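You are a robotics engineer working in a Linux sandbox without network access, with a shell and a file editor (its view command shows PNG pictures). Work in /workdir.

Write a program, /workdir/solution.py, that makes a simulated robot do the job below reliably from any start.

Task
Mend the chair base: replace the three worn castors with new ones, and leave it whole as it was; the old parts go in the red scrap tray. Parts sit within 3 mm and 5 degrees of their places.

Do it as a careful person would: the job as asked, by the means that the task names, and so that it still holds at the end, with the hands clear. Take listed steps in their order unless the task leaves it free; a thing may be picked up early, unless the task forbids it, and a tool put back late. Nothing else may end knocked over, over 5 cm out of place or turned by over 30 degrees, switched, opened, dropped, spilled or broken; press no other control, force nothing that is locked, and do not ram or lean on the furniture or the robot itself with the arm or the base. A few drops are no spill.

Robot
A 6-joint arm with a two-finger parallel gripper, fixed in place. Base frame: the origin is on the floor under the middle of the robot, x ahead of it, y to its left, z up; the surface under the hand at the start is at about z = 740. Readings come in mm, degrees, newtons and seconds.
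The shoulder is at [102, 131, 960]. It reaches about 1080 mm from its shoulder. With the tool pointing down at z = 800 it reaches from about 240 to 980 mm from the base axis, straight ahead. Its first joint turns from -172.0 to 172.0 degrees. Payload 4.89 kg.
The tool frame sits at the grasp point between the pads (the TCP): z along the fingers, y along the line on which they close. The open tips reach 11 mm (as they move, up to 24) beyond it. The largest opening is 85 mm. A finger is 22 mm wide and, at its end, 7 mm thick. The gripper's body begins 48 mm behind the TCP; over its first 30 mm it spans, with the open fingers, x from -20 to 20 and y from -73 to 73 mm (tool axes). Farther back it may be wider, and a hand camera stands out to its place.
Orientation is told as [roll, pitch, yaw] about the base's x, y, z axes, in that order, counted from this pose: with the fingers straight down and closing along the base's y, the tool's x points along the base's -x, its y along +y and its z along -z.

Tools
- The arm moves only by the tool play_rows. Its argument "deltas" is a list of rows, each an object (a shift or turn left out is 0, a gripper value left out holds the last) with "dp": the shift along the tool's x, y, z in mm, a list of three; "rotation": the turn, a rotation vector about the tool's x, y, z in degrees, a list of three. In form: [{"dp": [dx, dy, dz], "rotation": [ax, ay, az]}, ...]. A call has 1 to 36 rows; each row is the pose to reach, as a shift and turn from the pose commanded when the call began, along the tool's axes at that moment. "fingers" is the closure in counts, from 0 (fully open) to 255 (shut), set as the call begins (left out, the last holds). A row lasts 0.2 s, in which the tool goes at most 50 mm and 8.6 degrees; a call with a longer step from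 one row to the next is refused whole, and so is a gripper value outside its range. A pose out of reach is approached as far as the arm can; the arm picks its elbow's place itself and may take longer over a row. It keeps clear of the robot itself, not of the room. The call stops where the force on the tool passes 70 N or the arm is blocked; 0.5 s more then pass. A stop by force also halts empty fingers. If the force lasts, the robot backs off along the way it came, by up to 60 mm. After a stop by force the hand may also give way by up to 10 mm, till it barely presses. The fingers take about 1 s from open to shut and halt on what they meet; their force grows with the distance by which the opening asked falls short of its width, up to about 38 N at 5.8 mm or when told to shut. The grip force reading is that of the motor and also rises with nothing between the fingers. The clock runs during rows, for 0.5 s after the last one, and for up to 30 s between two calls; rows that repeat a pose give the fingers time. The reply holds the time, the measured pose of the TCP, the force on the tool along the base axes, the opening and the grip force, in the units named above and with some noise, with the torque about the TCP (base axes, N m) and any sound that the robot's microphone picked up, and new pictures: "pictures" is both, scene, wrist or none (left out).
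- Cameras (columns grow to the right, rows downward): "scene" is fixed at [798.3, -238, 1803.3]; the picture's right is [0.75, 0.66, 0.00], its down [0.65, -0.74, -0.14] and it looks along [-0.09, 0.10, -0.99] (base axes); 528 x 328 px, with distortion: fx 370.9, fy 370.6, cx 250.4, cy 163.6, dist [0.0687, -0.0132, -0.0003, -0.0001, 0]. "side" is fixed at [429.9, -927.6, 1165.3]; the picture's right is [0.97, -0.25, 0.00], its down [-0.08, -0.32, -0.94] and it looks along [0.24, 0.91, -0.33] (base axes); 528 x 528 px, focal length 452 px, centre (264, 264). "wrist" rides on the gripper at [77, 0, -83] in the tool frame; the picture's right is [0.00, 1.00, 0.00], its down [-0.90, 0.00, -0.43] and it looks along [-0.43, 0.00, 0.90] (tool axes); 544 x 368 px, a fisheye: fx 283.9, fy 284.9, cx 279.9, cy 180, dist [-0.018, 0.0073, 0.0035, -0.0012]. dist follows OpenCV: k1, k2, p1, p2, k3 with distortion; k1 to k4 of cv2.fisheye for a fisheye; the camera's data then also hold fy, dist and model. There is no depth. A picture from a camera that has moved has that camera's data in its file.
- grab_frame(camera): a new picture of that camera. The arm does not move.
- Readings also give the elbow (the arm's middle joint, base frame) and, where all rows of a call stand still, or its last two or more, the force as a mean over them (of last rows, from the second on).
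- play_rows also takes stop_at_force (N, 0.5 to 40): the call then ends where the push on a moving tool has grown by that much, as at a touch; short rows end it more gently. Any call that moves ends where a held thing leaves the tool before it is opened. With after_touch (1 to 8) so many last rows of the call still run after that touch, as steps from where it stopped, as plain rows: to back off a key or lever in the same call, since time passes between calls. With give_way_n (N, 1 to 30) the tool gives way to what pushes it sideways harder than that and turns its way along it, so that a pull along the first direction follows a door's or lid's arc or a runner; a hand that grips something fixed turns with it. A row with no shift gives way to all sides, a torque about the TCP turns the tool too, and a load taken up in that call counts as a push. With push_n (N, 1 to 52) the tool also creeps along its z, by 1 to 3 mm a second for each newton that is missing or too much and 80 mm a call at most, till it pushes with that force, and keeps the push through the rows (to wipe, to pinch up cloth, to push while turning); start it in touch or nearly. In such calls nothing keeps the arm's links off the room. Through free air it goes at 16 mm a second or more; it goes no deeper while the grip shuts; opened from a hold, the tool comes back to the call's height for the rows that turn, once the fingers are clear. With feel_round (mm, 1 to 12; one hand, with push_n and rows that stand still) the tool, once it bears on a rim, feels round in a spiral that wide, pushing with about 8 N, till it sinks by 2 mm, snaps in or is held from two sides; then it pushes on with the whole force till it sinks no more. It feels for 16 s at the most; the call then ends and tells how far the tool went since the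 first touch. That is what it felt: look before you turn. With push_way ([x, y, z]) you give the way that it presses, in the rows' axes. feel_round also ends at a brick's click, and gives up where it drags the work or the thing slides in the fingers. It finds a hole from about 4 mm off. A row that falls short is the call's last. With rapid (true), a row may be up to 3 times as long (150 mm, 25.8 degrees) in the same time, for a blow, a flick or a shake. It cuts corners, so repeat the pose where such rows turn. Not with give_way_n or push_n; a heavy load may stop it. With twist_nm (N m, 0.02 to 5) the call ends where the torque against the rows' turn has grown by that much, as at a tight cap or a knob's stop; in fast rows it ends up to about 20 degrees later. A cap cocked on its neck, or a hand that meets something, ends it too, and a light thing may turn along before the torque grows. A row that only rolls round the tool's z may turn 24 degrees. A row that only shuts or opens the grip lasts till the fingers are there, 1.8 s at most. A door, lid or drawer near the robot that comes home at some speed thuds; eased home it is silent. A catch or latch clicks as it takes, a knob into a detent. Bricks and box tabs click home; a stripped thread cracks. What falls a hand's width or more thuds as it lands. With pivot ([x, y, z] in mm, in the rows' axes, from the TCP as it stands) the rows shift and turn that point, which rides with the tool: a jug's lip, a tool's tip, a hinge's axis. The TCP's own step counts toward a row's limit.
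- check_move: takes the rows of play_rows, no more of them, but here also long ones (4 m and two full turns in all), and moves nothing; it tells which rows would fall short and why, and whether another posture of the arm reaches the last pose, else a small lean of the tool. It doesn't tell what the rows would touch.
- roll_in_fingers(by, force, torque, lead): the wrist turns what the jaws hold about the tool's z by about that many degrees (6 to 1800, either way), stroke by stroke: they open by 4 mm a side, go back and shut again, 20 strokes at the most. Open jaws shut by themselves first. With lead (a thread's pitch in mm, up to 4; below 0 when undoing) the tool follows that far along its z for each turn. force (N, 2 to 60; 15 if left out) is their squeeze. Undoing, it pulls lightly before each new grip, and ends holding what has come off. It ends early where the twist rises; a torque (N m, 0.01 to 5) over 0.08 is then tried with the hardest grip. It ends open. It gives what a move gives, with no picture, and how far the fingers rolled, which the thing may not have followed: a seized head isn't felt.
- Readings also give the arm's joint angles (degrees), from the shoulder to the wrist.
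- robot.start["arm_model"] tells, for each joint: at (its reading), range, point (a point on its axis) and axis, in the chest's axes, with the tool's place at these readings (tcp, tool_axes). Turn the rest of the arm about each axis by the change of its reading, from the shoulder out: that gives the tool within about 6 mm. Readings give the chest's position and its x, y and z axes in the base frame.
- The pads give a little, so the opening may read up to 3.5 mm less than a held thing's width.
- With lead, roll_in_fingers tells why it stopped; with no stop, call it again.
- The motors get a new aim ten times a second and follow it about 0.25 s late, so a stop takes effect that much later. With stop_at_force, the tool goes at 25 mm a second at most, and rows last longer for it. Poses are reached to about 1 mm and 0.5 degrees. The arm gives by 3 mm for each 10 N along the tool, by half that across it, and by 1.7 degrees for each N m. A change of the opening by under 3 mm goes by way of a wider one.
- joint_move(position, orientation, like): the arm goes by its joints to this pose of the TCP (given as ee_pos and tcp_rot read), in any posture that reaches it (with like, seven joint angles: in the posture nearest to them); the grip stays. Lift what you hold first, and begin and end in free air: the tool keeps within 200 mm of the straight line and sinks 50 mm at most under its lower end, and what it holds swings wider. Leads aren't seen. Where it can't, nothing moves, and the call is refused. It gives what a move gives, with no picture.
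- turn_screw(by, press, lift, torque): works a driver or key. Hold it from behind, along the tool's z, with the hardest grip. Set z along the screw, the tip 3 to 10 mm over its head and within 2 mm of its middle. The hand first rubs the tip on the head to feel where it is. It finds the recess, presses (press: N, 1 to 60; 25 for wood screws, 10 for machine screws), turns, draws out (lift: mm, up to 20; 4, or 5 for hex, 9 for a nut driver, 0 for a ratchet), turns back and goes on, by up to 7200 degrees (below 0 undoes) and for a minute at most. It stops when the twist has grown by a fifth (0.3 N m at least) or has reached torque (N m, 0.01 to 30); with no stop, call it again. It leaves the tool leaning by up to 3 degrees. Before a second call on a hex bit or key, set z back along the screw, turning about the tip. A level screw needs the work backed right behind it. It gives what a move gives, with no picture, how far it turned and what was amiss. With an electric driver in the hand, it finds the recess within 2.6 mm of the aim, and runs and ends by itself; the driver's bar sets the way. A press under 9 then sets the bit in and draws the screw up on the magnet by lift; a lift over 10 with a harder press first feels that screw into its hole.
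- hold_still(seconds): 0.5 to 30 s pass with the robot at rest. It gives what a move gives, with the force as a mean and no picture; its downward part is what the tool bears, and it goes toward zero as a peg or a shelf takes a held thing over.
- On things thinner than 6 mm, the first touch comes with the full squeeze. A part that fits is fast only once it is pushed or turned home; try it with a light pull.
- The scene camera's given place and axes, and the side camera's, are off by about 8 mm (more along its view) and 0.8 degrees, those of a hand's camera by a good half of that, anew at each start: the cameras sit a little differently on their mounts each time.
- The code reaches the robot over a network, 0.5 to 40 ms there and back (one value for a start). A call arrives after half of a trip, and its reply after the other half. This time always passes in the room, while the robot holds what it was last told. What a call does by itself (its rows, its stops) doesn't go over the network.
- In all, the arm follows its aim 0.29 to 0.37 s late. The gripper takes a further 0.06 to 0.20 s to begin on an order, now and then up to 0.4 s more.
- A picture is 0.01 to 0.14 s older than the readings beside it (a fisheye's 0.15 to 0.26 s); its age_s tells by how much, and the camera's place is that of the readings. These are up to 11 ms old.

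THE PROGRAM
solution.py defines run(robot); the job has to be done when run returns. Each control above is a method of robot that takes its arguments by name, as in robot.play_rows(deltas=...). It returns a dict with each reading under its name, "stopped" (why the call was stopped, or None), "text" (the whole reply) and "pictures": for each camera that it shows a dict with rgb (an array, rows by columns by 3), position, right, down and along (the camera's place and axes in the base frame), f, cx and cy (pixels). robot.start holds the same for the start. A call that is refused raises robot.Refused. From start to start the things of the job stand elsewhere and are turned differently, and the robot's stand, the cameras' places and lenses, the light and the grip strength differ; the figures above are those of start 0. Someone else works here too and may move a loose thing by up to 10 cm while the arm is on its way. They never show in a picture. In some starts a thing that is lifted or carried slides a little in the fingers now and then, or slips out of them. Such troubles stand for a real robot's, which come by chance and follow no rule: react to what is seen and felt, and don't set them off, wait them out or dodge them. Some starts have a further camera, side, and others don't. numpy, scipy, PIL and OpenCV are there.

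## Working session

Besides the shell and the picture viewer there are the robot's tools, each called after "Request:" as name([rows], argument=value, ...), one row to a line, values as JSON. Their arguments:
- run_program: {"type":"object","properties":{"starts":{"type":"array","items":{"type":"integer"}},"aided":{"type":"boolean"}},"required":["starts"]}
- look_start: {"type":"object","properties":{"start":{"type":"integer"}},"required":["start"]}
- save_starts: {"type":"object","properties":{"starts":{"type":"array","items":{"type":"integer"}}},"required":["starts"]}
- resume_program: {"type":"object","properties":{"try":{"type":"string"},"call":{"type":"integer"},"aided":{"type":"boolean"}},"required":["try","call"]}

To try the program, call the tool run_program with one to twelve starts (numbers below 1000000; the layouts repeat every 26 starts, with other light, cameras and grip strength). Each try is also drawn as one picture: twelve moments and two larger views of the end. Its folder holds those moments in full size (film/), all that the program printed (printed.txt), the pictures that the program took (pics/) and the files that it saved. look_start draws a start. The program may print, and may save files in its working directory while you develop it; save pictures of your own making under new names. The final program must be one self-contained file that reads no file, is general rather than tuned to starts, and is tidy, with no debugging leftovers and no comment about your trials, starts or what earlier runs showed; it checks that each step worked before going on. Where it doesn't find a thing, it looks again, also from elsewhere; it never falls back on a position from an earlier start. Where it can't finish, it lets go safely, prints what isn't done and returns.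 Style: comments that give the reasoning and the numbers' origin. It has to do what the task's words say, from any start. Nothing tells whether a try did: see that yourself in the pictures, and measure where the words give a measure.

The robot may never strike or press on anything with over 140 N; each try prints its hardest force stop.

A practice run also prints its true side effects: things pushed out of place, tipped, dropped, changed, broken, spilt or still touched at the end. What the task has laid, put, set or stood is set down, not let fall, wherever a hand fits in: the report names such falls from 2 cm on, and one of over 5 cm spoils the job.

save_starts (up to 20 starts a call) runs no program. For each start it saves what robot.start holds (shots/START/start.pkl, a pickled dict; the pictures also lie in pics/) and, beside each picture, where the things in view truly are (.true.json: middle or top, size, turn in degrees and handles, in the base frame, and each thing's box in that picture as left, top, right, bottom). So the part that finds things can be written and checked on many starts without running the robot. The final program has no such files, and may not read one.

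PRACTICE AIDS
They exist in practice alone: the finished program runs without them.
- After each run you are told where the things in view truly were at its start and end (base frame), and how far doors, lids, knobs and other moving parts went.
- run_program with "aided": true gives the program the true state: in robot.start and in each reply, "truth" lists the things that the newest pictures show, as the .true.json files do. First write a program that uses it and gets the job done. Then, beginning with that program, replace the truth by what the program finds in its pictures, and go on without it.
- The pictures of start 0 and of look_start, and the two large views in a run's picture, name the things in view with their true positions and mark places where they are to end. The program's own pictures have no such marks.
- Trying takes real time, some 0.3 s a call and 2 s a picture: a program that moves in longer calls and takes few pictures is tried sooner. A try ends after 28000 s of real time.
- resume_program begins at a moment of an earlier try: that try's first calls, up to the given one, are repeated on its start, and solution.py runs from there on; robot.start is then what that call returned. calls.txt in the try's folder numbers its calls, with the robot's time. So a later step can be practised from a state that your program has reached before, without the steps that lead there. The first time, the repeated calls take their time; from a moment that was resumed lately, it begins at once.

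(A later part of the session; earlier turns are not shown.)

```bash
cd /workdir && cat src/s4_find.py
```

```text
# ---------------------------------------------------------------- finding things

def plane(middle, half, step, height):
    """A square grid of points at a height; rows run along y."""
    offsets = np.arange(-half, half + 0.1, step)
    x, y = np.meshgrid(middle[0] + offsets, middle[1] + offsets)
    return np.stack([x, y, np.full_like(x, height)], -1)


def best_matches(evidence, grid, step, size, stencil, angles, count=1):
    """The poses at which stencil(x, y), turned by one of the angles, best matches a map of evidence."""
    local = plane((0, 0), step * np.ceil(size / step), step, 0)
    scores = []
    for angle in angles:
        q = local @ turn(angle * Z)
        kernel = stencil(q[..., 0], q[..., 1]).astype(np.float32)
        kernel = np.maximum(kernel, 0) / kernel[kernel > 0].sum() - np.minimum(kernel, 0) / kernel[kernel < 0].sum()
        scores.append(cv2.filter2D(evidence.astype(np.float32), -1, kernel, borderType=cv2.BORDER_REPLICATE))
    scores = np.array(scores)
    found = []
    for _ in range(count):
        k, row, column = np.unravel_index(scores.argmax(), scores.shape)
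        found.append((scores[k, row, column], pose(grid[row, column], turn(angles[k] * Z))))
        scores[:, np.linalg.norm(grid - grid[row, column], axis=-1) < 100] = -1
    return found


def find_star(view, middle, half, table, count=1):
    """Likely poses of the chair base: five dark legs with brighter ground beside them."""
    def legs(x, y):
        radius = np.hypot(x, y)
        aside = abs(radius * np.sin(np.radians((np.degrees(np.arctan2(y, x)) + 36) % 72 - 36)))
        return ((aside < 12) * 1.0 - ((aside > 30) & (aside < 50))) * ((radius > 70) & (radius < 215))

    grid = plane(middle, half, 6, table + 80)
    dark = 1 - np.clip(view.sample(view.bright, view.pixels(grid)) / view.level, 0.3, 0.9)
    dark[~view.sees(grid)] = 0.3
    return [(score, shifted(T, -80 * Z)) for score, T in
            best_matches(dark, grid, 6, 215, legs, np.arange(0, 72, 3), count)]


def is_red(rgb):
    return (rgb[..., 1] < 0.5 * rgb[..., 0]) & (rgb[..., 0] > 0.2)


def is_wood(rgb):
    red, green, blue = np.moveaxis(rgb, -1, 0)
    return (red > 0.6) & (green > 0.58 * red) & (green < 0.87 * red) & (blue < 0.68 * red)


def is_bare(rgb):
    """Table, in the light or in a soft shadow."""
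    return (rgb.min(-1) > 0.82 * rgb.max(-1)) & (rgb.max(-1) > 0.5)


def table_colour(view, base):
    """The table's colour in this picture, read between the legs; it takes out the colour cast."""
    ring = apply(base.pose, [r * heading(a) for r in range(110, 330, 20) for a in range(0, 360, 8)])
    rgb = view.sample(view.rgb, view.pixels(ring[view.sees(ring, base.solids())]))
    rgb = rgb[(rgb.min(1) > 0.62 * rgb.max(1)) & (rgb.max(1) > 0.6 * view.level)]
    return np.median(rgb, 0) if len(rgb) > 20 else view.white


def colour_map(views, grid, test, hiding):
    """For each grid point: the share of the views in which it passes the test, and how many saw it."""
    passed, seen = np.zeros(grid.shape[:-1]), np.zeros(grid.shape[:-1])
    for view in views:
        ok = view.sees(grid, hiding)
        passed += ok & test(view.sample(view.rgb, view.pixels(grid)) / view.white)
        seen += ok
    return passed / np.maximum(seen, 1), seen


def find_block(views, base, hiding, test, size, shape, bulk):
    """The tray or the rack, by its colour and size; None if nothing fits."""
    def slab(x, y):
        beyond = np.maximum(abs(x) - size[0], abs(y) - size[1])
        return (beyond < 0) * 1.0 - ((beyond > 8) & (beyond < 30))

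    grid = plane(base.place, 720, 6, base.place[2] + size[2])
    share = colour_map(views, grid, test, hiding)[0]
    score, T = best_matches(share ** 2, grid, 6, size[0] + 45, slab, np.arange(0, 180, 4))[0]
    if score < 0.3:
        return None
    body = Body(shifted(T, -size[2] * Z), shape, bulk)
    fit([body], views, hiding, (8, 5, 3, 2), ON_TABLE)
    return body


def darkness(view, points, solids):
    """1 where the picture is black as a new castor, -1 where clearly not, 0 where it cannot tell.

    Lit black plastic has up to 60 % of the table's brightness, as a shadow has, but it is bluer.
    """
    flat = points.reshape(-1, 3)
    rgb = view.sample(view.rgb, view.pixels(flat)) / view.white
    dark = np.clip((0.55 - rgb.max(1) - 6 * np.clip(rgb[:, 0] - rgb[:, 2], -0.02, 0.1)) / 0.15, -1, 1)
    ok = view.sees(flat, [s for s in solids if s.tone in (Solid.PALE, Solid.WARM)])
    ok[ok] = np.isinf(first_hit([s for s in solids if s.tone in (Solid.DARK, None)], view.eye,
                                unit(flat[ok] - view.eye)))
    return (dark * ok).reshape(points.shape[:-1]), ok.reshape(points.shape[:-1])


def dark_spots(views, middle, half, table, solids):
    """Places, likeliest first, that are black from all sides without a known reason."""
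    grids = np.array([plane(middle, half, 6, table + height) for height in (28, 56)])     # on table and rack
    disc = cv2.getStructuringElement(cv2.MORPH_ELLIPSE, (9, 9)).astype(np.float32)
    votes = np.zeros(grids.shape[:-1])
    for view in views:
        for k, dark in enumerate(darkness(view, grids, solids)[0]):
            share = cv2.filter2D(dark, -1, disc / disc.sum())
            votes[k] += np.minimum(share, 2 * share)
    spots = []
    while votes.max() > 0.6 and len(spots) < 10:
        spots.append(grids[np.unravel_index(votes.argmax(), votes.shape)])
        votes[np.linalg.norm((grids - spots[-1])[..., :2], axis=-1) < 42] = 0
    return spots


def lying(tilt, yaw, lean=0.0):
    """The axes of a castor rolled by tilt from stem-down; with no lean its axle is level."""
    return turn(yaw * Z) @ turn(lean * X) @ turn(-tilt * Y)


@functools.lru_cache(maxsize=None)
def attitudes():
    """Attitudes to try, finely those in which a castor rests, and its origin's height in each."""
    rests = [(tilt, 0) for tilt in (12, *RESTS, 95, 175)] + [(40, 16), (40, -16), (0, 90), (0, -90)]
    turns = [lying(tilt, yaw, lean) for tilt, lean in rests for yaw in range(0, 360, 10)]
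    turns += [lying(tilt, yaw, lean) for lean in (-60, -30, 0, 30, 60)
              for yaw in range(0, 360, 30) for tilt in range(0, 360, 30)]
    turns = np.array(turns)
    return turns, 1 - (CASTOR_SKIN @ turns[:, 2].T).min(0)


CELL, SHADOW, SLIDE = 2.0, 48, 18   # mm a cell; cells across a castor's shadow; cells it is slid each way


def patch(view, middle, size):
    """The points of a square of cells through middle that faces the camera, and its axes."""
    ahead = unit(middle - view.eye)
    first = unit(np.cross(ahead, X if abs(ahead[0]) < 0.8 else Y))
    axes = np.column_stack([first, np.cross(ahead, first), ahead])
    offsets = (np.arange(size) - size // 2) * CELL
    return middle + offsets[None, :, None] * axes[:, 0] + offsets[:, None, None] * axes[:, 1], axes


def shadows(view, middle, axes, turns):
    """The castor's black parts, at middle in each attitude, drawn on such a square."""
    masks = np.zeros((len(turns), SHADOW, SHADOW), np.uint8)
    far = np.linalg.norm(middle - view.eye)
    for solid in NEW_SHAPE[:5]:
        q = solid.corners @ (axes.T @ turns).transpose(0, 2, 1)
        # OpenCV fills half a cell beyond the corners that it is given.
        flat = q[..., :2] * far / (far + q[..., 2:]) / CELL
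        flat -= 0.5 * unit(flat - flat.mean(1, keepdims=True))
        for mask, corners in zip(masks, (16 * (flat + SHADOW // 2)).astype(np.int32)):
            cv2.fillConvexPoly(mask, cv2.convexHull(corners), 255, cv2.LINE_AA, 4)
    return masks.astype(np.float32) / 255


def blackness(T, views, solids):
    """How black the pictures are where a new castor at T would be, from -1 (not at all) to 1."""
    gained = possible = 0
    for view in views:
        points, axes = patch(view, T[:3, 3], SHADOW)
        (dark, known), mask = darkness(view, points, solids), shadows(view, T[:3, 3], axes, T[None, :3, :3])[0]
        gained += (dark * mask).sum()
        possible += (known * mask).sum()
    return gained / max(possible, 150)


def evidence(view, points, solids):
    """A map whose sum over a shadow is high where that covers black and ends on sharp edges.

    The sum of a field's divergence over an area is its flow across the area's outline.
    """
    dark, known = darkness(view, points, solids)
    bright = view.sample(view.bright, view.pixels(points)) / view.level
    slope = np.array(np.gradient(bright))
    slope *= cv2.erode(known.astype(np.uint8), np.ones((3, 3))) / np.hypot(np.hypot(*slope), 0.08)
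    flow = np.gradient(slope[0], axis=0) + np.gradient(slope[1], axis=1)
    return (dark + 15 * flow).astype(np.float32)


def guesses(spot, views, solids, table, count):
    """Castor poses near a spot that fit the pictures best; no two of them alike."""
    turns, heights = attitudes()
    steps = np.arange(-22, 23, 2.0)
    # It lies on the table, or higher up where the rack or the tray bears it.
    moves = box(steps, steps, (0, 5, 11, 19, 28))
    rise = table + heights - spot[2]
    total = np.zeros((len(turns), len(moves)), np.float32)
    for view in views:
        points, axes = patch(view, spot, SHADOW + 2 * SLIDE)
        windows = np.lib.stride_tricks.sliding_window_view(evidence(view, points, solids), (SHADOW, SHADOW))
        scores = shadows(view, spot, axes, turns).reshape(len(turns), -1) @ windows.reshape(-1, SHADOW ** 2).T
        column, row = (np.clip(np.round((moves @ axes[:, k] + rise[:, None] * axes[2, k]) / CELL).astype(np.int32),
                               -SLIDE, SLIDE) + SLIDE for k in (0, 1))
        total += np.take_along_axis(scores, row * (2 * SLIDE + 1) + column, 1)
    found = []
    for k in np.argsort(-total.max(1)):
        T = pose(spot + moves[total[k].argmax()] + rise[k] * Z, turns[k])
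        if all(apart(T, other)[1] > 30 for other in found):
            found.append(T)
            if len(found) == count:
                break
    return found


def merit(castor, views, solids, table):
    """How well the pictures bear a new castor out, from 0 to 1; a right pose gets 0.7 or more."""
    black = np.clip(0.7 + 1.5 * blackness(castor.pose, views, solids), 0, 1)
    sunk = max(table - 3 - apply(castor.pose, CASTOR_SKIN)[:, 2].min(), 0)
    return support(castor, views, solids)[0] * black * np.exp(-sunk / 5)


def in_line(solids, views, spot):
    """The solids that lie near a sight line to the spot."""
    return [s for s in solids if any(
        np.linalg.norm(np.cross(s.middle - v.eye, unit(spot - v.eye))) < s.radius + 120 for v in views)]


def find_castor(spot, views, solids, table, known=None):
    """The new castor that best explains the pictures near a spot, with its merit."""
    solids = in_line(solids, views, spot)

    def tried(T):
        castor = Body(T, NEW_SHAPE, CASTOR_BULK)
        fit([castor], views, solids, (5, 4, 3, 2, 2))
        return merit(castor, views, solids, table), castor

    found = [] if known is None else [tried(known)]
    if not found or found[0][0] < 0.8:
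        found += [tried(T) for T in guesses(spot, views, solids, table, 6)]
    return max(found, key=lambda pair: pair[0])


def find_seated(place, views, others):
    """The castor, black or grey, whose stem stands at place (at its axle's height); None if there is none."""
    # Whichever way it faces, its wheels cover the stem's axis.
    dark, known = np.sum([darkness(view, place + box(*[(-4, 4)] * 3), others) for view in views], axis=(0, 2))
    shape = NEW_SHAPE if dark > 0.2 * known else WORN_SHAPE
    tries = [Body(pose(place, turn(yaw * Z)) @ pose(-STEM_X * X), shape, CASTOR_BULK) for yaw in range(0, 360, 15)]
    near = [s for s in others if np.linalg.norm(s.middle - place) < s.radius + 120]
    castor = max(tries, key=lambda c: support(c, views, near, 2.5)[0])
    fit([castor], views, others, (4, 3, 2), UPRIGHT)
    return castor if support(castor, views, others)[0] > 0.45 else None


def find_held(castor, view, tool, others):
    """Moves a held castor to where the picture shows it, and tells how well that bears it out.

    Between the pads it can only slide and swivel. All such moves are scored by how steeply the
    picture changes across the outline, and the best few are fitted; small moves are preferred.
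    """
    was, axes = castor.pose, tool[:3, :3]
    slides = box(np.arange(-16, 16.1, 1), [0], np.arange(-16, 16.1, 1.6)) @ axes.T
    soft = cv2.GaussianBlur(view.channels, (0, 0), 1.0) / view.level
    slopes = np.dstack(np.gradient(soft, axis=(1, 0)))
    tries = []
    for swivel in range(-28, 29, 4):
        castor.pose = nudged(was, np.r_[0, 0, 0, swivel * axes[:, 1]])
        p, normal, tone = outline(view, castor.solids(), others, 5.0)
        if len(p) > 20:
            slope = view.sample(slopes, view.pixels(p + slides[:, None]))
            across = slope[..., :2] * normal[:, :1] + slope[..., 2:] * normal[:, 1:]
            across = np.where(tone == Solid.DARK, across[..., 0], abs(across[..., 1]))
            score = np.tanh(across / 0.04).mean(1)
            tries.append((score.max(), shifted(castor.pose, slides[score.argmax()])))
    found = []
    for T in [was] + [T for _, T in sorted(tries, key=lambda pair: -pair[0])[:4]]:
        castor.pose = T
        fit([castor], [view], others, (3, 2, 2), IN_HAND, axes=axes)
        found.append((support(castor, [view], others)[0] - np.dot(apart(castor.pose, was), (0.004, 0.004)), castor.pose))
    share, castor.pose = max(found, key=lambda pair: pair[0])
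    return share
```

```bash
cd /workdir && cat src/s5_scene.py
```

```text
# ---------------------------------------------------------------- the work place

class Scene:
    """What is known of the table and the things on it, and the moves that look at them."""

    def __init__(self, arm):
        self.arm = arm
        self.stand = placed(STAND, pose(arm.kinematics.base))
        self.base = self.tray = self.rack = None
        self.castors = []       # all castors but the one in the hand
        self.seats = []         # the pose of each socket's castor as it was found
        self.bare = None        # open places on the table

    @property
    def table(self):
        return TABLE if self.base is None else self.base.place[2]

    def seat_of(self, castor):
        """The seat whose socket the castor's stem stands in, or None."""
        tip = apply(castor.pose, STEM_TIP)
        return next((s for s in self.seats if np.linalg.norm(apply(s, STEM_TIP) - tip) < STEM_DEPTH), None)

    def in_tray(self, castor):
        return bool((abs(apply(inverse(self.tray.pose), castor.place)) < TRAY - (15, 15, 0)).all())

    def bodies(self, skip=None):
        return [b for b in (self.base, self.tray, self.rack, *self.castors) if b is not None and b is not skip]

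    def solids(self, skip=None):
        """What hides things. The tray is open, so its walls stand in for its outline."""
        walls = [Solid(s.corners, Solid.WARM, s.faces) for s in self.tray.obstacles()] if self.tray else []
        return self.stand + [s for b in self.bodies(skip) for s in (walls if b is self.tray else b.solids())]

    def obstacles(self, skip=None):
        return self.stand[:2] + [s for b in self.bodies(skip) for s in b.obstacles()]

    def room(self, poses):
        return self.arm.room(poses, self.arm.width, self.obstacles(), self.table, self.arm.held)

    def strain(self, tools):
        """A cost for each tool pose: for leaning, for nearness to a joint's limit, and for straying.

        The room is known to be free only over the table, so the wrist is best kept within 560 mm of
        the hub. A cost of 1 is about what a second grasp is worth.
        """
        _, spare, links = self.arm.kinematics.solve(tools)
        lean = np.degrees(np.arccos(np.clip(-tools[:, 2, 2], -1, 1)))
        wrist = links[:, :5]
        stray = (np.linalg.norm(wrist[..., :2] - self.base.place[:2], axis=2) + wrist[..., 3]).max(1)
        cost = 0.5 * (lean / 55) ** 2 + np.maximum(12 - spare, 0) / 15 + np.maximum(stray - 560, 0) / 15
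        return np.where((spare > 4) & (lean < 73), cost, np.inf)

    def effort(self, tools):
        """Roughly the seconds that it takes to get to each of the poses."""
        q = self.arm.kinematics.solve(np.concatenate([[self.arm.aim], tools]))[0]
        distance = np.linalg.norm(tools[:, :3, 3] - self.arm.aim[:3, 3], axis=1)
        return np.maximum(abs(q[1:] - q[0]).max(1) / 40, distance / 200)

    def route(self, start, goal, width, held=None, skip=None, clearances=(18, 11)):
        """A way from start to goal, or None: the stations in the open, from the first to the last.

        An end that lies close to something is joined to the open by a straight line.
        """
        room = functools.partial(self.arm.room, width=width, solids=self.obstacles(skip), table=self.table, held=held)
        if room([goal])[0] < 0:
            return None

        def exits(T):
            gap = room([T])[0]
            if gap > 20:
                return [T]
            found = []
            for way in (Z, -T[:3, 2], unit(Z - T[:3, 2])):
                line = [shifted(T, far * way) for far in range(8, 161, 8)]
                gaps = room(line)
                gaps = gaps[np.minimum.accumulate(gaps) > min(gap - 1.5, 4)]
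                if len(gaps):
                    end = np.minimum(gaps, 21).argmax()
                    found.append((min(gaps[end], 21) + gaps[:end + 1].min() / 10, line[end]))
            return [T for _, T in sorted(found, key=lambda pair: -pair[0])] + [T]

        def free(way, clear):
            path = self.arm.kinematics.path(way)
            # Loose things may have been moved, so away from its ends the way stays above them all.
            floor = np.min([T[2, 3] - 1 + 0.5 * np.linalg.norm(path[:, :2, 3] - T[:2, 3], axis=1)
                            for T in (way[0], way[-1])], axis=0)
            return (path[:, 2, 3] >= np.minimum(floor, self.table + 118)).all() and room(path).min() > clear

        def over(a, b):
            low, high = sorted((a[2, 3], b[2, 3]))
            yield [a, b]
            for height in sorted([high, *(h for h in self.table + np.arange(120, 400, 30) if h > low + 10)]):
                yield [a] + [shifted(T, max(height - T[2, 3], 0) * Z) for T in (a, b)] + [b]

        def inwards(ends, clear):
            hub = self.base.place if self.base else goal[:3, 3]
            inward = unit((self.arm.kinematics.base - hub) * (1, 1, 0))
            middle = pose(hub * (1, 1, 0) + 60 * inward + (self.table + 260) * Z,
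                          turn(bearing(-inward) * Z) @ Arm.DOWN)
            steps = np.random.default_rng(0).uniform((-70, -70, 0, -15, -15, 0), (70, 70, 110, 15, 15, 0), (40, 6))
            ways = ([T, nudged(T, step), middle] for step in [np.zeros(6), *steps] for T in ends)
            return next((way for way in ways if free(way, clear)), None)

        starts, goals = exits(start), exits(goal)
        for clear in clearances:
            firsts, lasts = ([T for T, gap in zip(ends, room(ends)) if gap > clear] for ends in (starts, goals))
            for a, b in itertools.product(firsts[:2], lasts[:2]):
                for way in over(a, b):
                    if free(way, clear):
                        return way
            # At the end of its reach the arm cannot rise, so there the way leads in over the base first.
            there = lasts and inwards(firsts, clear)
            back = there and inwards(lasts, clear)
            if back:
                return there + back[1::-1]
        return None

    def travel(self, *goals):
        """Goes to the first of the goals to which there is a free way; slowly where things are near."""
        arm = self.arm
        for goal in goals:
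            way = self.route(arm.aim, goal, arm.width, arm.held, clearances=(18, 11, 6))
            if way is not None:
                if way[0] is not arm.aim:
                    arm.go(way[:1], speed=25, guard=10)
                arm.go(way[1:], speed=200 if arm.held is None else 140)
                if way[-1] is not goal:
                    arm.go([goal], speed=25, guard=10)
                return
        raise Trouble('there is no free way')

    # ------------------------------------------------------------ looking

    def view(self, of_held=False):
        view = self.arm.view(of_held=of_held)
        view.white = table_colour(view, self.base)
        return view

    def viewpoints(self, target, distance):
        """Tool poses, clear of everything, from which the hand camera faces the target."""
        ways = [Z] + [np.cos(np.radians(e)) * heading(a) + np.sin(np.radians(e)) * Z
                      for e, step in ((75, 45), (60, 30), (47, 20), (35, 20)) for a in range(0, 360, step)]
        cameras = []
        for way in ways:
            for angle in range(0, 360, 30):
                right = unit(np.cross(-way, np.cross(heading(angle), -way)))
                # The target sits 8 degrees above the picture's middle, away from the fingers.
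                axes = np.column_stack([right, np.cross(-way, right), -way]) @ turn(-8 * X)
                cameras.append(pose(target + distance * way, axes))
        cameras = np.array(cameras)
        tools = cameras @ inverse(self.arm.camera)
        ok = (tools[:, 2, 2] < -0.6) & (tools[:, 2, 3] > self.table + 112) & (self.strain(tools) < 0.9)
        if ok.any():
            ok[ok] = self.room(tools[ok]) > 24
        return tools[ok], cameras[ok]

    def look_from(self, tools, merits):
        """A picture from the best of the poses that can be got to."""
        self.travel(*tools[np.argsort(-merits)[:8]])
        return self.view()

    def look_round(self, target, count, distance=230, skip=None, views=()):
        """More pictures of the target, from well-spread directions in which little hides it."""
        views = list(views)
        tools, cameras = (np.concatenate(part) for part in
                          zip(*(self.viewpoints(target, distance + more) for more in (0, 70))))
        if len(tools) == 0:
            return self.look_round(target, count, distance + 140, skip, views) if distance < 450 else views
        eyes, each = np.unique(cameras[:, :3, 3].round(), axis=0, return_inverse=True)
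        solids = self.solids(skip)
        dark = [s for s in solids if s.tone in (Solid.DARK, None)]
        points = target + np.concatenate([box(*[(-22, 0, 22)] * 3), lathe([(42, 0)], sides=8)])
        shown = []
        for eye in eyes:
            rays, far = unit(points - eye), np.linalg.norm(points - eye, axis=1)
            free, on_dark = first_hit(solids, eye, rays) > far - 15, np.isfinite(first_hit(dark, eye, rays))
            shown.append(np.mean(free * (1 - 0.7 * on_dark)) * (distance / far.mean()) ** 0.5)
        ways = unit(cameras[:, :3, 3] - target)
        for _ in range(count):
            nearest = np.max([ways @ unit(v.eye - target) for v in views] or [0 * ways[:, 0]], axis=0)
            spread = np.minimum(np.degrees(np.arccos(np.clip(nearest, -1, 1))) / 50, 1)
            views.append(self.look_from(tools, np.array(shown)[each.ravel()] * spread - 0.04 * self.effort(tools)))
        return views

    def overview(self, turned=0.0):
        """A picture from above each gap between the legs, or above each leg if turned by 36.

        The hand faces outwards for each, which shows the table's rim and the camera's mounting error.
        """
        views = []
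        far_side = bearing(self.base.place)
        for angle in far_side + np.sort((bearing(self.base.pose[:3, 0]) + 36 + turned - far_side + 72 * np.arange(5)) % 360):
            out = heading(angle)
            target = self.base.place + 210 * out
            tools, cameras = self.viewpoints(target, 400)
            if len(tools):
                steep = unit(cameras[:, :3, 3] - target) @ unit(Z + 0.2 * out)
                views.append(self.look_from(tools, 4 * steep - cameras[:, :3, 1] @ out - 0.03 * self.effort(tools)))
        return views

    def find_base(self):
        """Finds the chair base in the fixed camera, and makes sure of it from above."""
        for aside in (0, 1, -1):
            if aside:
                # The arm may have hidden it.
                self.base = None
                self.travel(pose(480 * heading(55 * aside) + (TABLE + 380) * Z, turn(55 * aside * Z) @ Arm.DOWN))
            for _, T in find_star(self.arm.view('scene'), (0, 0), 1200, TABLE, 2):
                self.base = Body(T, BASE_SHAPE)
                tools, cameras = self.viewpoints(T[:3, 3], 460)
                if len(tools) == 0:
                    continue
                view = self.look_from(tools, -3 * cameras[:, 2, 2] - 0.03 * self.effort(tools))
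                self.base.pose = find_star(view, T[:3, 3], 330, TABLE)[0][1]
                fit([self.base], [view], [], (8, 5, 3), ON_TABLE)
                share, count = support(self.base, [view], [], 2.5)
                if share > 0.45 and count > 150:
                    return view
        raise Trouble('the chair base was not found')

    def find_all_seated(self, views):
        places = apply(self.base.pose, [LEG_LENGTH * heading(72 * k) + SEATED * Z for k in range(5)])
        return [c for c in (find_seated(place, views, self.base.solids()) for place in places) if c is not None]

    def survey(self):
        """Measures the base and the hand camera's mount together, then finds everything else."""
        views = [self.find_base()] + self.overview()
        for turned in (36, 18, None):
            fit([self.base], views, [], (6, 4, 3, 2), UPRIGHT, True)
            self.castors = self.find_all_seated(views)
            if len(self.castors) == 5:
                break
            if turned is None:
                raise Trouble('the five castors of the base were not made out')
            views += self.overview(turned)
        # From above, height cannot be told from the camera's offset; slanting close views settle it.
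        nearest = min(self.castors, key=lambda c: np.linalg.norm(c.place[:2]))
        views += self.look_round(nearest.place - 20 * Z, 3, 220, nearest)
        fit([self.base] + self.castors, views, [], (4, 3, 2, 2), UPRIGHT, True)
        for castor in self.castors:
            # The socket's place is known better from the whole base than from one castor.
            angle = bearing(apply(inverse(self.base.pose), apply(castor.pose, STEM_TIP)))
            socket = apply(self.base.pose, LEG_LENGTH * heading(72 * round(angle / 72)) + SEATED * Z)
            self.seats.append(pose(socket, castor.pose[:3, :3]) @ pose(-STEM_X * X))
        self.find_loose(views)

    def find_loose(self, views):
        """Finds the tray, the rack, the loose new castors and the bare parts of the table."""
        self.tray = self.rack = None
        hiding = self.solids()
        self.tray = find_block(views, self.base, hiding, is_red, TRAY, TRAY_SHAPE, TRAY_BULK)
        self.rack = find_block(views, self.base, hiding, is_wood, RACK, RACK_SHAPE, None)
        if self.tray is None:
            raise Trouble('the tray was not found')
        self.castors = [c for c in self.castors if c.worn or self.seat_of(c) is not None]
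        for spot in dark_spots(views, self.base.place, 560, self.table, self.solids()):
            if sum(not c.worn for c in self.castors) >= 5:
                break
            if any(np.linalg.norm(c.place - spot) < 42 for c in self.castors):
                continue
            seeing = [v for v in views if v.sees(spot[None], self.base.solids())[0]]
            merit, castor = find_castor(spot, seeing, self.solids(), self.table)
            if merit < 0.7 or len(seeing) < 3:
                merit, castor = find_castor(spot, self.look_round(spot, 3), self.solids(), self.table)
            if merit > 0.55:
                self.castors.append(castor)
        grid = plane(self.base.place, 420, 6, self.table)
        share, seen = colour_map(views, grid, is_bare, self.solids())
        # Each of these lies at least 70 mm from the table's rim.
        bare = cv2.morphologyEx(((share > 0.6) | (seen == 0)).astype(np.uint8), cv2.MORPH_CLOSE, np.ones((5, 5)))
        inner = (cv2.distanceTransform(bare, cv2.DIST_L2, 3) > 70 / 6) & (seen > 1)
        self.bare = grid[::4, ::4][inner[::4, ::4]]

    def measure(self, castor):
        """Measures a loose castor from close by, and returns the pictures."""
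        views = []
        for count in (2, 1):
            views = self.look_round(castor.place, count, skip=castor, views=views)
            merit, seen = find_castor(castor.place, views, self.solids(castor), self.table, castor.pose)
            if merit > (0.7 if len(views) < 3 else 0.55):
                castor.pose = seen.pose
                return views
        raise Trouble('a castor is no longer where it was')

    def confirm(self, castor, views):
        """A last look before the hand closes in on a loose castor, since it may have been moved."""
        view = self.view()
        solids = in_line(self.solids(castor), [view], castor.place)
        if merit(castor, [view], solids, self.table) < 0.4:
            raise Trouble('a castor is no longer where it was')
        fit([castor], views + [view], self.solids(castor), (3, 2))

    def confirm_tray(self):
        others = [s for b in self.bodies(self.tray) for s in b.solids()]
        if support(self.tray, [self.view()], others, 3)[0] < 0.4:
            raise Trouble('the tray is no longer where it was')

    def measure_held(self, castor):
        """Finds how the castor sits between the fingers, where it may have slid."""
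        view, tool = self.view(of_held=True), self.arm.pose
        castor.pose = tool @ self.arm.held
        fit([castor], [view], in_line(self.solids(), [view], castor.place), (8, 5, 3, 2), IN_HAND, axes=tool[:3, :3])
        self.arm.held = inverse(tool) @ castor.pose
```

```bash
cd /workdir && cat src/s6_plan.py src/s7_job.py
```

```text
# ---------------------------------------------------------------- planning

Grip = collections.namedtuple('Grip', 'tool width cost')       # tool: its pose in the castor's frame
Plan = collections.namedtuple('Plan', 'cost grip opening way_out target way_in')
STAND_OFF = 60.0        # the hand comes in, and leaves, along its own axis over this length
HOVER = 50.0            # a carried castor pauses this far short of its place
LET_GO = 8              # the fingers open by this much to leave a castor
SURE = 0.9              # grips that cost less than this hold a castor steadily enough to fit it
# Ways to lay a castor down: axes, height, and a cost that grows as the stem points less downwards.
LYING = ([(lying(tilt, 0), height, cost) for (tilt, height), cost in zip(RESTS.items(), (0, 0.6, 2, 2.5))]
         + [(lying(0, 0, lean), CASTOR_WIDTH / 2, 2) for lean in (90, -90)])


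@functools.lru_cache(maxsize=None)
def grips():
    """Ways to hold a castor. Across the wheels' faces is best, across the hood's two lips next.

    Across the treads or on the stem it may swivel, but those grips let the hand into tight corners.
    """
    pinches = [(Y, 0 * Z, 46, 10, (0, 7, 14, 21), 0.0), (X, -3 * Z, 60, 10, (0, 6, 11), 0.55)]
    rims = np.concatenate([s.corners for s in NEW_SHAPE[:3]])
    for angle in range(0, 180, 15):
        across = turn(angle * Y) @ X
        low, high = (rims @ across).min(), (rims @ across).max()
        pinches += [(across, across * (low + high) / 2 + y * Y, 2 * round((high - low) / 2), 15, (0, 10), 1.0)
                    for y in (-19, 0, 19)]
        pinches += [(heading(angle), STEM_TIP + 10 * Z, 11, 15, (5, 16), 1.2)]
    found = []
    for closing, middle, width, step, backs, cost in pinches:
        first = unit(np.cross(closing, Y if abs(closing[1]) < 0.9 else X))
        for angle, side, back in itertools.product(range(0, 360, step), (1, -1), backs):
            along = turn(angle * closing) @ first
            tool = pose(middle - back * along, np.column_stack([np.cross(side * closing, along), side * closing, along]))
            # The pads, 22 mm wide and reaching 17 mm beyond the TCP, must cover part of a wheel.
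            if abs(middle[1] + (14 - back) * along[1] * (middle[1] * along[1] < 0)) < 20:
                found.append(Grip(tool, width, cost + 0.3 * (back / 14) ** 2))
    gaps = [clearance(carried(g.tool[None], hand_balls(g.width + 8)), CASTOR_BULK)[0] for g in found]
    return [grip for grip, gap in zip(found, gaps) if gap > 1.5]


def tightness(gap):
    """The cost of passing this close; parts are placed to about 1 mm, so under 2 mm is ruled out."""
    return np.where(gap > 2, 1.5 * np.exp(-(np.maximum(gap, 2) - 2) / 2.5), np.inf)


def shows_stem(grip, camera):
    eye = (grip.tool @ camera)[:3, 3]
    return bool(np.isinf(first_hit(NEW_SHAPE[:5], eye, unit(STEM_TIP + 6 * Z - eye)[None])[0]))


def fits_after(poses, grip_of, ways):
    """For castors resting in the tray (in its frame): whether the second can be brought in after the first.

    Seen from above, one that lies there is a 55 x 46 mm block, 59 mm high, with a stem that reaches
    55 mm from the axle. It is given 3 mm all round, on a map of 3 mm cells.
    """
    columns, rows = np.arange(-144, 145, 3), np.arange(-69, 70, 3)
    cells = box(columns, rows, [0])
    taken, swept = np.zeros((2, len(poses), len(cells)), np.float32)
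    for k, (T, grip, way) in enumerate(zip(poses, grip_of, ways)):
        local = (cells - T[:3, 3]) @ turn(bearing(T[:3, 0]) * Z)
        taken[k] = ((abs(local[:, :2] - (2, 0)) < (30.5, 26)).all(1) | (abs(local[:, :2] - (40, 0)) < (18, 12)).all(1))
        hand = apply(T @ grip.tool, hand_balls(grip.width + LET_GO)[:, :3])
        both = np.concatenate([hand, apply(T, CASTOR_SKIN)])
        points = np.concatenate([both + far * way for far in (0, 15, 30, 45)] + [hand - 15 * (T @ grip.tool)[:3, 2]])
        points = points[(points[:, 2] < TRAY_FLOOR + 61) & (abs(points[:, :2]) < TRAY[:2]).all(1)]
        column, row = np.round((points[:, :2] - cells[0, :2]) / 3).astype(int).T
        swept[k, column * len(rows) + row] = 1
    return taken @ swept.T == 0


class Planner:
    """Chooses how to take a castor and where to bring it. Targets are castor poses with costs."""

    def __init__(self, scene, castor=None):
        self.scene, self.castor = scene, castor
        self.obstacles = scene.obstacles(castor)
        self.grasps = None

    def least(self, tools, moves):
        """The least gap of the hand over the moves, each a width, a rise and a way back along its axis."""
        gaps = np.full(len(tools), FAR)
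        for width, rise, back in moves:
            ok = np.flatnonzero(gaps > 1)
            if len(ok):
                poses = pose(rise * Z) @ tools[ok] @ pose(-back * Z)
                gaps[ok] = np.minimum(gaps[ok], self.scene.arm.room(poses, width, self.obstacles, self.scene.table))
        return gaps

    def coming_in(self, tools, width, opening):
        return self.least(tools, [(opening, 0, back) for back in np.linspace(0, STAND_OFF, 6)] + [(width, 0, 0)])

    def castor_gaps(self, poses, but_floor=False):
        """The castor's gap at each pose. The tray's floor is no obstacle to what is to rest on it."""
        lowest = self.scene.table + TRAY_FLOOR + 1 if but_floor else 0
        return clearance(carried(poses, balls(CASTOR_SKIN, 0)), [s for s in self.obstacles if s.high[2] > lowest])

    def free_grasps(self):
        """The grips that the hand can get to, each with its cost and the opening to come in with."""
        if self.grasps is None:
            self.grasps = []
            for width in {grip.width for grip in grips()}:
                family = [grip for grip in grips() if grip.width == width]
                tools = self.castor.pose @ np.array([grip.tool for grip in family])
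                costs = np.tile(self.scene.strain(tools) + [grip.cost for grip in family], (2, 1))
                # A wide opening forgives more, a narrow one needs less room.
                for row, more, penalty in ((0, 9, 0.2), (1, 20, 0)):
                    ok = np.isfinite(costs[0])
                    costs[row, ~ok] = np.inf
                    costs[row, ok] += penalty + tightness(self.coming_in(tools[ok], width, width + more))
                self.grasps += [(cost.min(), grip, width + (9, 20)[cost.argmin()])
                                for cost, grip in zip(costs.T, family) if np.isfinite(cost.min())]
        return self.grasps

    def way_out(self, tool, grip):
        """Stations on which the held castor comes free: up, back, or first sideways from under a leg."""
        if self.scene.seat_of(self.castor) is not None:
            # The stem begins inside its socket, so only the hand's room counts.
            free = self.least(tool[None], [(grip.width, rise, 0) for rise in (15, 30, 45)])[0] > 2
            return [shifted(tool, 45 * Z)] if free else None
        lifted = shifted(tool, 3 * Z)
        ways = [[shifted(tool, 50 * Z)]] + [[lifted, shifted(lifted, 55 * unit(rise * Z - tool[:3, 2]))] for rise in (1, 0)]
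        ways += [[lifted, shifted(lifted, far * heading(a)), shifted(lifted, far * heading(a) + 50 * Z)]
                 for far in (15, 30, 55) for a in range(0, 360, 30)]
        best = (1.0, None)
        for way in ways:
            path = self.scene.arm.kinematics.path([tool] + way, gap=6)
            gaps = self.castor_gaps(path @ inverse(grip.tool))
            # It may begin in touch with something, but has to come away from it.
            gone = np.linalg.norm(path[:, :3, 3] - tool[:3, 3], axis=1)
            spare = (gaps - np.minimum(gaps[0] - 4 + 0.15 * gone, 0)).min()
            if spare > best[0]:
                spare = min(spare, self.least(path, [(grip.width, 0, 0)]).min() - 0.5)
                best = max(best, (spare, way), key=lambda pair: pair[0])
            if best[0] > 3.5:
                break
        return best[1]

    def setting_down(self, poses, grip):
        """For each target: the least gap in bringing the castor there and leaving, and the way it comes from.

        It comes straight down, or else along the hand's own axis, which gets it under a leg.
        """
        tools = poses @ grip.tool
        gaps = self.coming_in(tools, grip.width, grip.width + LET_GO)
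        ways = np.tile(Z, (len(poses), 1))
        ok = np.flatnonzero(gaps > 2)
        if len(ok):
            down = self.least(tools[ok], [(grip.width, rise, 0) for rise in (15, 30, 45, 60)])
            slant = np.full(len(ok), FAR)
            for far in (20, 40, 60):
                down = np.minimum(down, 2 + self.castor_gaps(pose((far + 10) * Z) @ poses[ok]))
                slant = np.minimum(slant, self.castor_gaps(tools[ok] @ pose(-far * Z) @ inverse(grip.tool), True))
            # A stem has to go in upright.
            slanted = (slant > down) & (down < np.minimum(gaps[ok], 6)) & (poses[ok, 2, 2] < 0.99)
            gaps[ok] = np.minimum(gaps[ok], np.where(slanted, slant, down))
            ways[ok[slanted]] = -tools[ok[slanted], :3, 2]
        return gaps, ways

    def landing(self, grip, targets, limit=np.inf):
        """The cost, pose and way in of the best target that this grip can bring a castor to."""
        poses, costs = targets
        tools = poses @ grip.tool
        hand = hand_balls(grip.width + LET_GO)
        ok = np.flatnonzero(tools[:, 2, 2] < -0.29)
        ok = ok[(tools[ok, 2, :3] @ hand[:, :3].T - hand[:, 3]).min(1) + tools[ok, 2, 3] > self.scene.table + 3]
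        best = (limit, None, None)
        if len(ok) == 0:
            return best
        poses, tools = poses[ok], tools[ok]
        costs = costs[ok] + self.scene.strain(tools) + 0.02 * self.scene.effort(tools)
        order = np.argsort(costs)
        for first in range(0, min(len(order), 400), 25):
            some = order[first:first + 25]
            some = some[costs[some] < best[0] - 0.1]
            if len(some) == 0:
                break
            gaps, ways = self.setting_down(poses[some], grip)
            total = costs[some] + tightness(gaps)
            if total.min() < best[0]:
                best = (total.min(), poses[some[total.argmin()]], ways[total.argmin()])
        return best

    def plan(self, targets, extra=lambda grip: 0.0):
        """The cheapest grasp from which the castor gets to one of the targets; None if there is none."""
        options = [(cost + extra(grip), grip, opening) for cost, grip, opening in self.free_grasps()]
        best = Plan(np.inf, None, None, None, None, None)
        for count, (cost, grip, opening) in enumerate(sorted(options, key=lambda option: option[0])):
            # The longer the search has gone on, the more a further option has to promise.
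            if cost + targets[1].min(initial=np.inf) >= best.cost - 0.01 * count:
                break
            more, target, way_in = self.landing(grip, targets, best.cost - cost)
            way_out = None if target is None else self.way_out(self.castor.pose @ grip.tool, grip)
            if way_out and self.scene.route(way_out[-1], shifted(target, HOVER * way_in) @ grip.tool, grip.width,
                                            inverse(grip.tool), self.castor):
                best = Plan(cost + more, grip, opening, way_out, target, way_in)
        return best if best.grip else None

    def free_seats(self):
        taken = [self.scene.seat_of(c) for c in self.scene.castors if c is not self.castor]
        seats = [seat for seat in self.scene.seats if not any(seat is other for other in taken)]
        return np.array(seats).reshape(-1, 4, 4), np.zeros(len(seats))

    def resting(self, places, costs, yaws, rests, gap):
        """Targets: the castor at rest on each place in each attitude, where nothing is within gap of it."""
        turned = np.array([pose(height * Z, turn(yaw * Z) @ axes) for axes, height, _ in rests for yaw in yaws])
        poses = (np.array([pose(p) for p in places]).reshape(-1, 1, 4, 4) @ turned).reshape(-1, 4, 4)
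        costs = np.add.outer(costs, np.repeat([cost for *_, cost in rests], len(yaws))).ravel()
        gaps = self.castor_gaps(poses, True) - gap
        return poses[gaps > 0], costs[gaps > 0] + 0.5 * np.exp(-gaps[gaps > 0] / 4)

    def tray_places(self, to_come, raised=0):
        """Places in the tray. While more castors are to come, those that leave them most choice cost least."""
        tray = self.scene.tray
        places = box(np.arange(-102, 103, 8.5), np.arange(-32, 33, 8), [TRAY_FLOOR + raised])
        poses, costs = self.resting(apply(tray.pose, places), np.zeros(len(places)),
                                    bearing(tray.pose[:3, 0]) + np.arange(0, 360, 22.5), LYING[:1], 2.5)
        # How easily the hand gets to each place is judged with a few grips across the faces.
        samples = [Grip(pose(axes=turn(angle * Y) @ turn(side * Z) @ Arm.DOWN) @ pose(-21 * Z), 46, 0)
                   for angle in (40, 20, 0, 70) for side in (0, 180)]
        ease, easiest, ways = np.zeros(len(poses)), np.zeros(len(poses), int), np.zeros((len(poses), 3))
        for k, grip in enumerate(samples):
            cost = costs + self.scene.strain(poses @ grip.tool)
            todo = np.flatnonzero(np.exp(-cost) > 2 * ease + 0.01)
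            if len(todo):
                gaps, way = self.setting_down(poses[todo], grip)
                new = np.exp(-cost[todo] - tightness(gaps))
                better, todo = new > ease[todo], todo[new > ease[todo]]
                ease[todo], easiest[todo], ways[todo] = new[better], k, way[better]
        ok = ease > 0
        if to_come == 0 or not ok.any():
            return poses[ok], costs[ok]
        # then[i, j] weighs place j once i is taken; the sum over all sequels measures the choice left.
        then = ease[ok].astype(np.float32) * fits_after(
            inverse(tray.pose) @ poses[ok], [samples[k] for k in easiest[ok]], ways[ok] @ tray.pose[:3, :3])
        choice = then.sum(1) + 1e-3
        if to_come > 1:
            choice = 1e-3 * choice + ((then @ then.T) * then).sum(1)
        return poses[ok], costs[ok] - 0.5 * np.log(choice / choice.max())

    def table_places(self, near):
        """Open places on the table, within easy reach, from which a castor can be taken anew."""
        places = self.scene.bare
        lowest = np.min([s.distance(places + height * Z) for s in self.obstacles for height in (20, 80, 140)], axis=0)
        reach = np.linalg.norm(places[:, :2], axis=1)
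        costs = (np.maximum(95 - lowest, 0) / 30 + np.maximum(abs(reach - 620) - 130, 0) / 100
                 + np.linalg.norm(places - near, axis=1) / 600)
        chosen = []
        for k in np.argsort(costs):
            if len(chosen) < 12 and all(np.linalg.norm(places[k] - places[other]) > 60 for other in chosen):
                chosen.append(k)
        return self.resting(places[chosen], costs[chosen], np.arange(0, 360, 30), LYING, 10)


# ---------------------------------------------------------------- the job

class Job:
    def __init__(self, robot):
        self.arm = Arm(robot)
        self.scene = Scene(self.arm)
        self.castor = self.grip = None      # what the hand holds, and how

    def let_go(self, lies_at=None):
        """Opens a little and backs away along the hand's axis."""
        arm = self.arm
        self.castor.pose = arm.pose @ arm.held if lies_at is None else lies_at
        self.scene.castors.append(self.castor)
        arm.held = None
        arm.fingers(self.grip.width + LET_GO)
        arm.follow([arm.aim @ pose(-STAND_OFF * Z)], speed=60)

    def take(self, castor, plan, views):
        """Grasps a castor and brings it clear of its socket or of whatever lies round it."""
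        arm, scene = self.arm, self.scene
        planned = castor.pose @ plan.grip.tool
        arm.fingers(plan.opening)
        scene.travel(planned @ pose(-STAND_OFF * Z))
        if views:
            scene.confirm(castor, views)
        tool = castor.pose @ plan.grip.tool
        outside = tool @ pose(-STAND_OFF * Z)
        try:
            arm.go([outside, tool], speed=25, guard=5)
            arm.settle(tool)
            arm.fingers(0)
            if abs(arm.width - plan.grip.width) > 4:
                raise Trouble(f'the fingers closed to {arm.width:.0f} mm, not to {plan.grip.width} mm')
        except Trouble:
            arm.fingers(plan.opening)
            arm.follow([outside], speed=40)
            raise
        seated = scene.seat_of(castor) is not None
        scene.castors.remove(castor)
        self.castor, self.grip = castor, plan.grip
        arm.held, arm.held_width = inverse(arm.pose) @ castor.pose, arm.width
        # A stem leaves its socket at about 10 N, and the fingers hold 35 N.
        if not arm.follow([T @ inverse(planned) @ arm.aim for T in plan.way_out], speed=25, guard=28 if seated else 10):
            arm.follow([tool], speed=25, guard=10)
            self.let_go()
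            raise Trouble('a castor did not come free')

    def tool_for(self, T):
        return T @ inverse(self.arm.held)

    def set_down(self, target, way_in):
        arm, scene = self.arm, self.scene
        hover = shifted(target, HOVER * way_in)
        if scene.in_tray(Body(target, WORN_SHAPE)):
            scene.travel(*(self.tool_for(shifted(hover, far * way_in)) for far in (50, 25, 0)))
            scene.confirm_tray()
        scene.travel(self.tool_for(hover))
        scene.measure_held(self.castor)
        arm.go([self.tool_for(hover)], speed=60)
        if arm.follow([self.tool_for(shifted(target, 6 * way_in / way_in[2]))], speed=25, guard=4):
            arm.follow([self.tool_for(shifted(target, way_in)), self.tool_for(shifted(target, -8 * Z))], speed=8, guard=2.5)
        if (arm.pose @ arm.held)[2, 3] > target[2, 3] + 12:
            arm.follow([self.tool_for(hover)], speed=40)
            raise Trouble('something is in the way of setting a castor down')
        self.let_go()

    def insert(self, seat):
        arm, scene = self.arm, self.scene
        hover = shifted(seat, HOVER * Z)
        scene.travel(self.tool_for(hover))
        for attempt in range(3):
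            scene.measure_held(self.castor)
            above = self.tool_for(shifted(seat, (STEM_DEPTH + 6) * Z))
            arm.go([self.tool_for(hover)], speed=60)
            arm.go([above], speed=25, guard=6)
            arm.settle(above)
            arm.sounds.clear()
            arm.follow([shifted(arm.aim, -(STEM_DEPTH + 11) * Z)], speed=8, guard=14)
            if 'snap' not in arm.sounds:
                arm.feel_in(12)
            if 'snap' in arm.sounds:
                return self.let_go(seat)
            arm.follow([shifted(arm.aim, (hover[2, 3] - (arm.pose @ arm.held)[2, 3]) * Z)], speed=25, guard=28)
        raise Trouble('a castor did not go into its socket')

    def scrap(self, castor, to_come):
        planner = Planner(self.scene, castor)
        for raised in (0, 14, 30, 45):
            plan = planner.plan(planner.tray_places(to_come, raised), lambda grip: 0 if grip.cost < SURE else np.inf)
            if plan:
                self.take(castor, plan, [])
                return self.set_down(plan.target, plan.way_in)
        raise Trouble('no way was found to bring a worn castor to the tray')

    def plan_new(self, castor):
        """Straight into a socket if that goes well, else to an open place, to be taken anew."""
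        planner = Planner(self.scene, castor)
        plans = [planner.plan(planner.free_seats(), lambda grip: (
            0.5 * (not shows_stem(grip, self.arm.camera)) if grip.cost < SURE else np.inf))]
        if plans[0] is None or plans[0].cost > 1.8:
            plans.append(planner.plan(planner.table_places(castor.place), lambda grip: 1.0))
        return min(filter(None, plans), key=lambda plan: plan.cost, default=None)

    def fit_new(self, loose):
        plans = {castor: self.plan_new(castor) for castor in loose}
        castor = min(loose, key=lambda c: plans[c].cost if plans[c] else np.inf)
        views = self.scene.measure(castor)
        plan = self.plan_new(castor)
        if plan is None:
            raise Trouble('no way was found to take a new castor')
        self.take(castor, plan, views)
        if plan.target[2, 2] > 0.99:
            self.insert(plan.target)
        else:
            self.set_down(plan.target, plan.way_in)

    def step(self):
        scene = self.scene
        worn = [c for c in scene.castors if c.worn and not scene.in_tray(c)]
        loose = [c for c in scene.castors if not c.worn and scene.seat_of(c) is None]
        if worn:
            self.scrap(min(worn, key=lambda c: np.linalg.norm(c.place - scene.tray.place)), len(worn) - 1)
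        elif loose:
            self.fit_new(loose)
        return bool(worn or loose)


def run(robot):
    job = Job(robot)
    job.scene.survey()
    for _ in range(14):
        try:
            if not job.step():
                break
        except Trouble as trouble:
            print(trouble)
            if job.arm.held is not None:
                break
            job.scene.find_loose(job.scene.overview())
```

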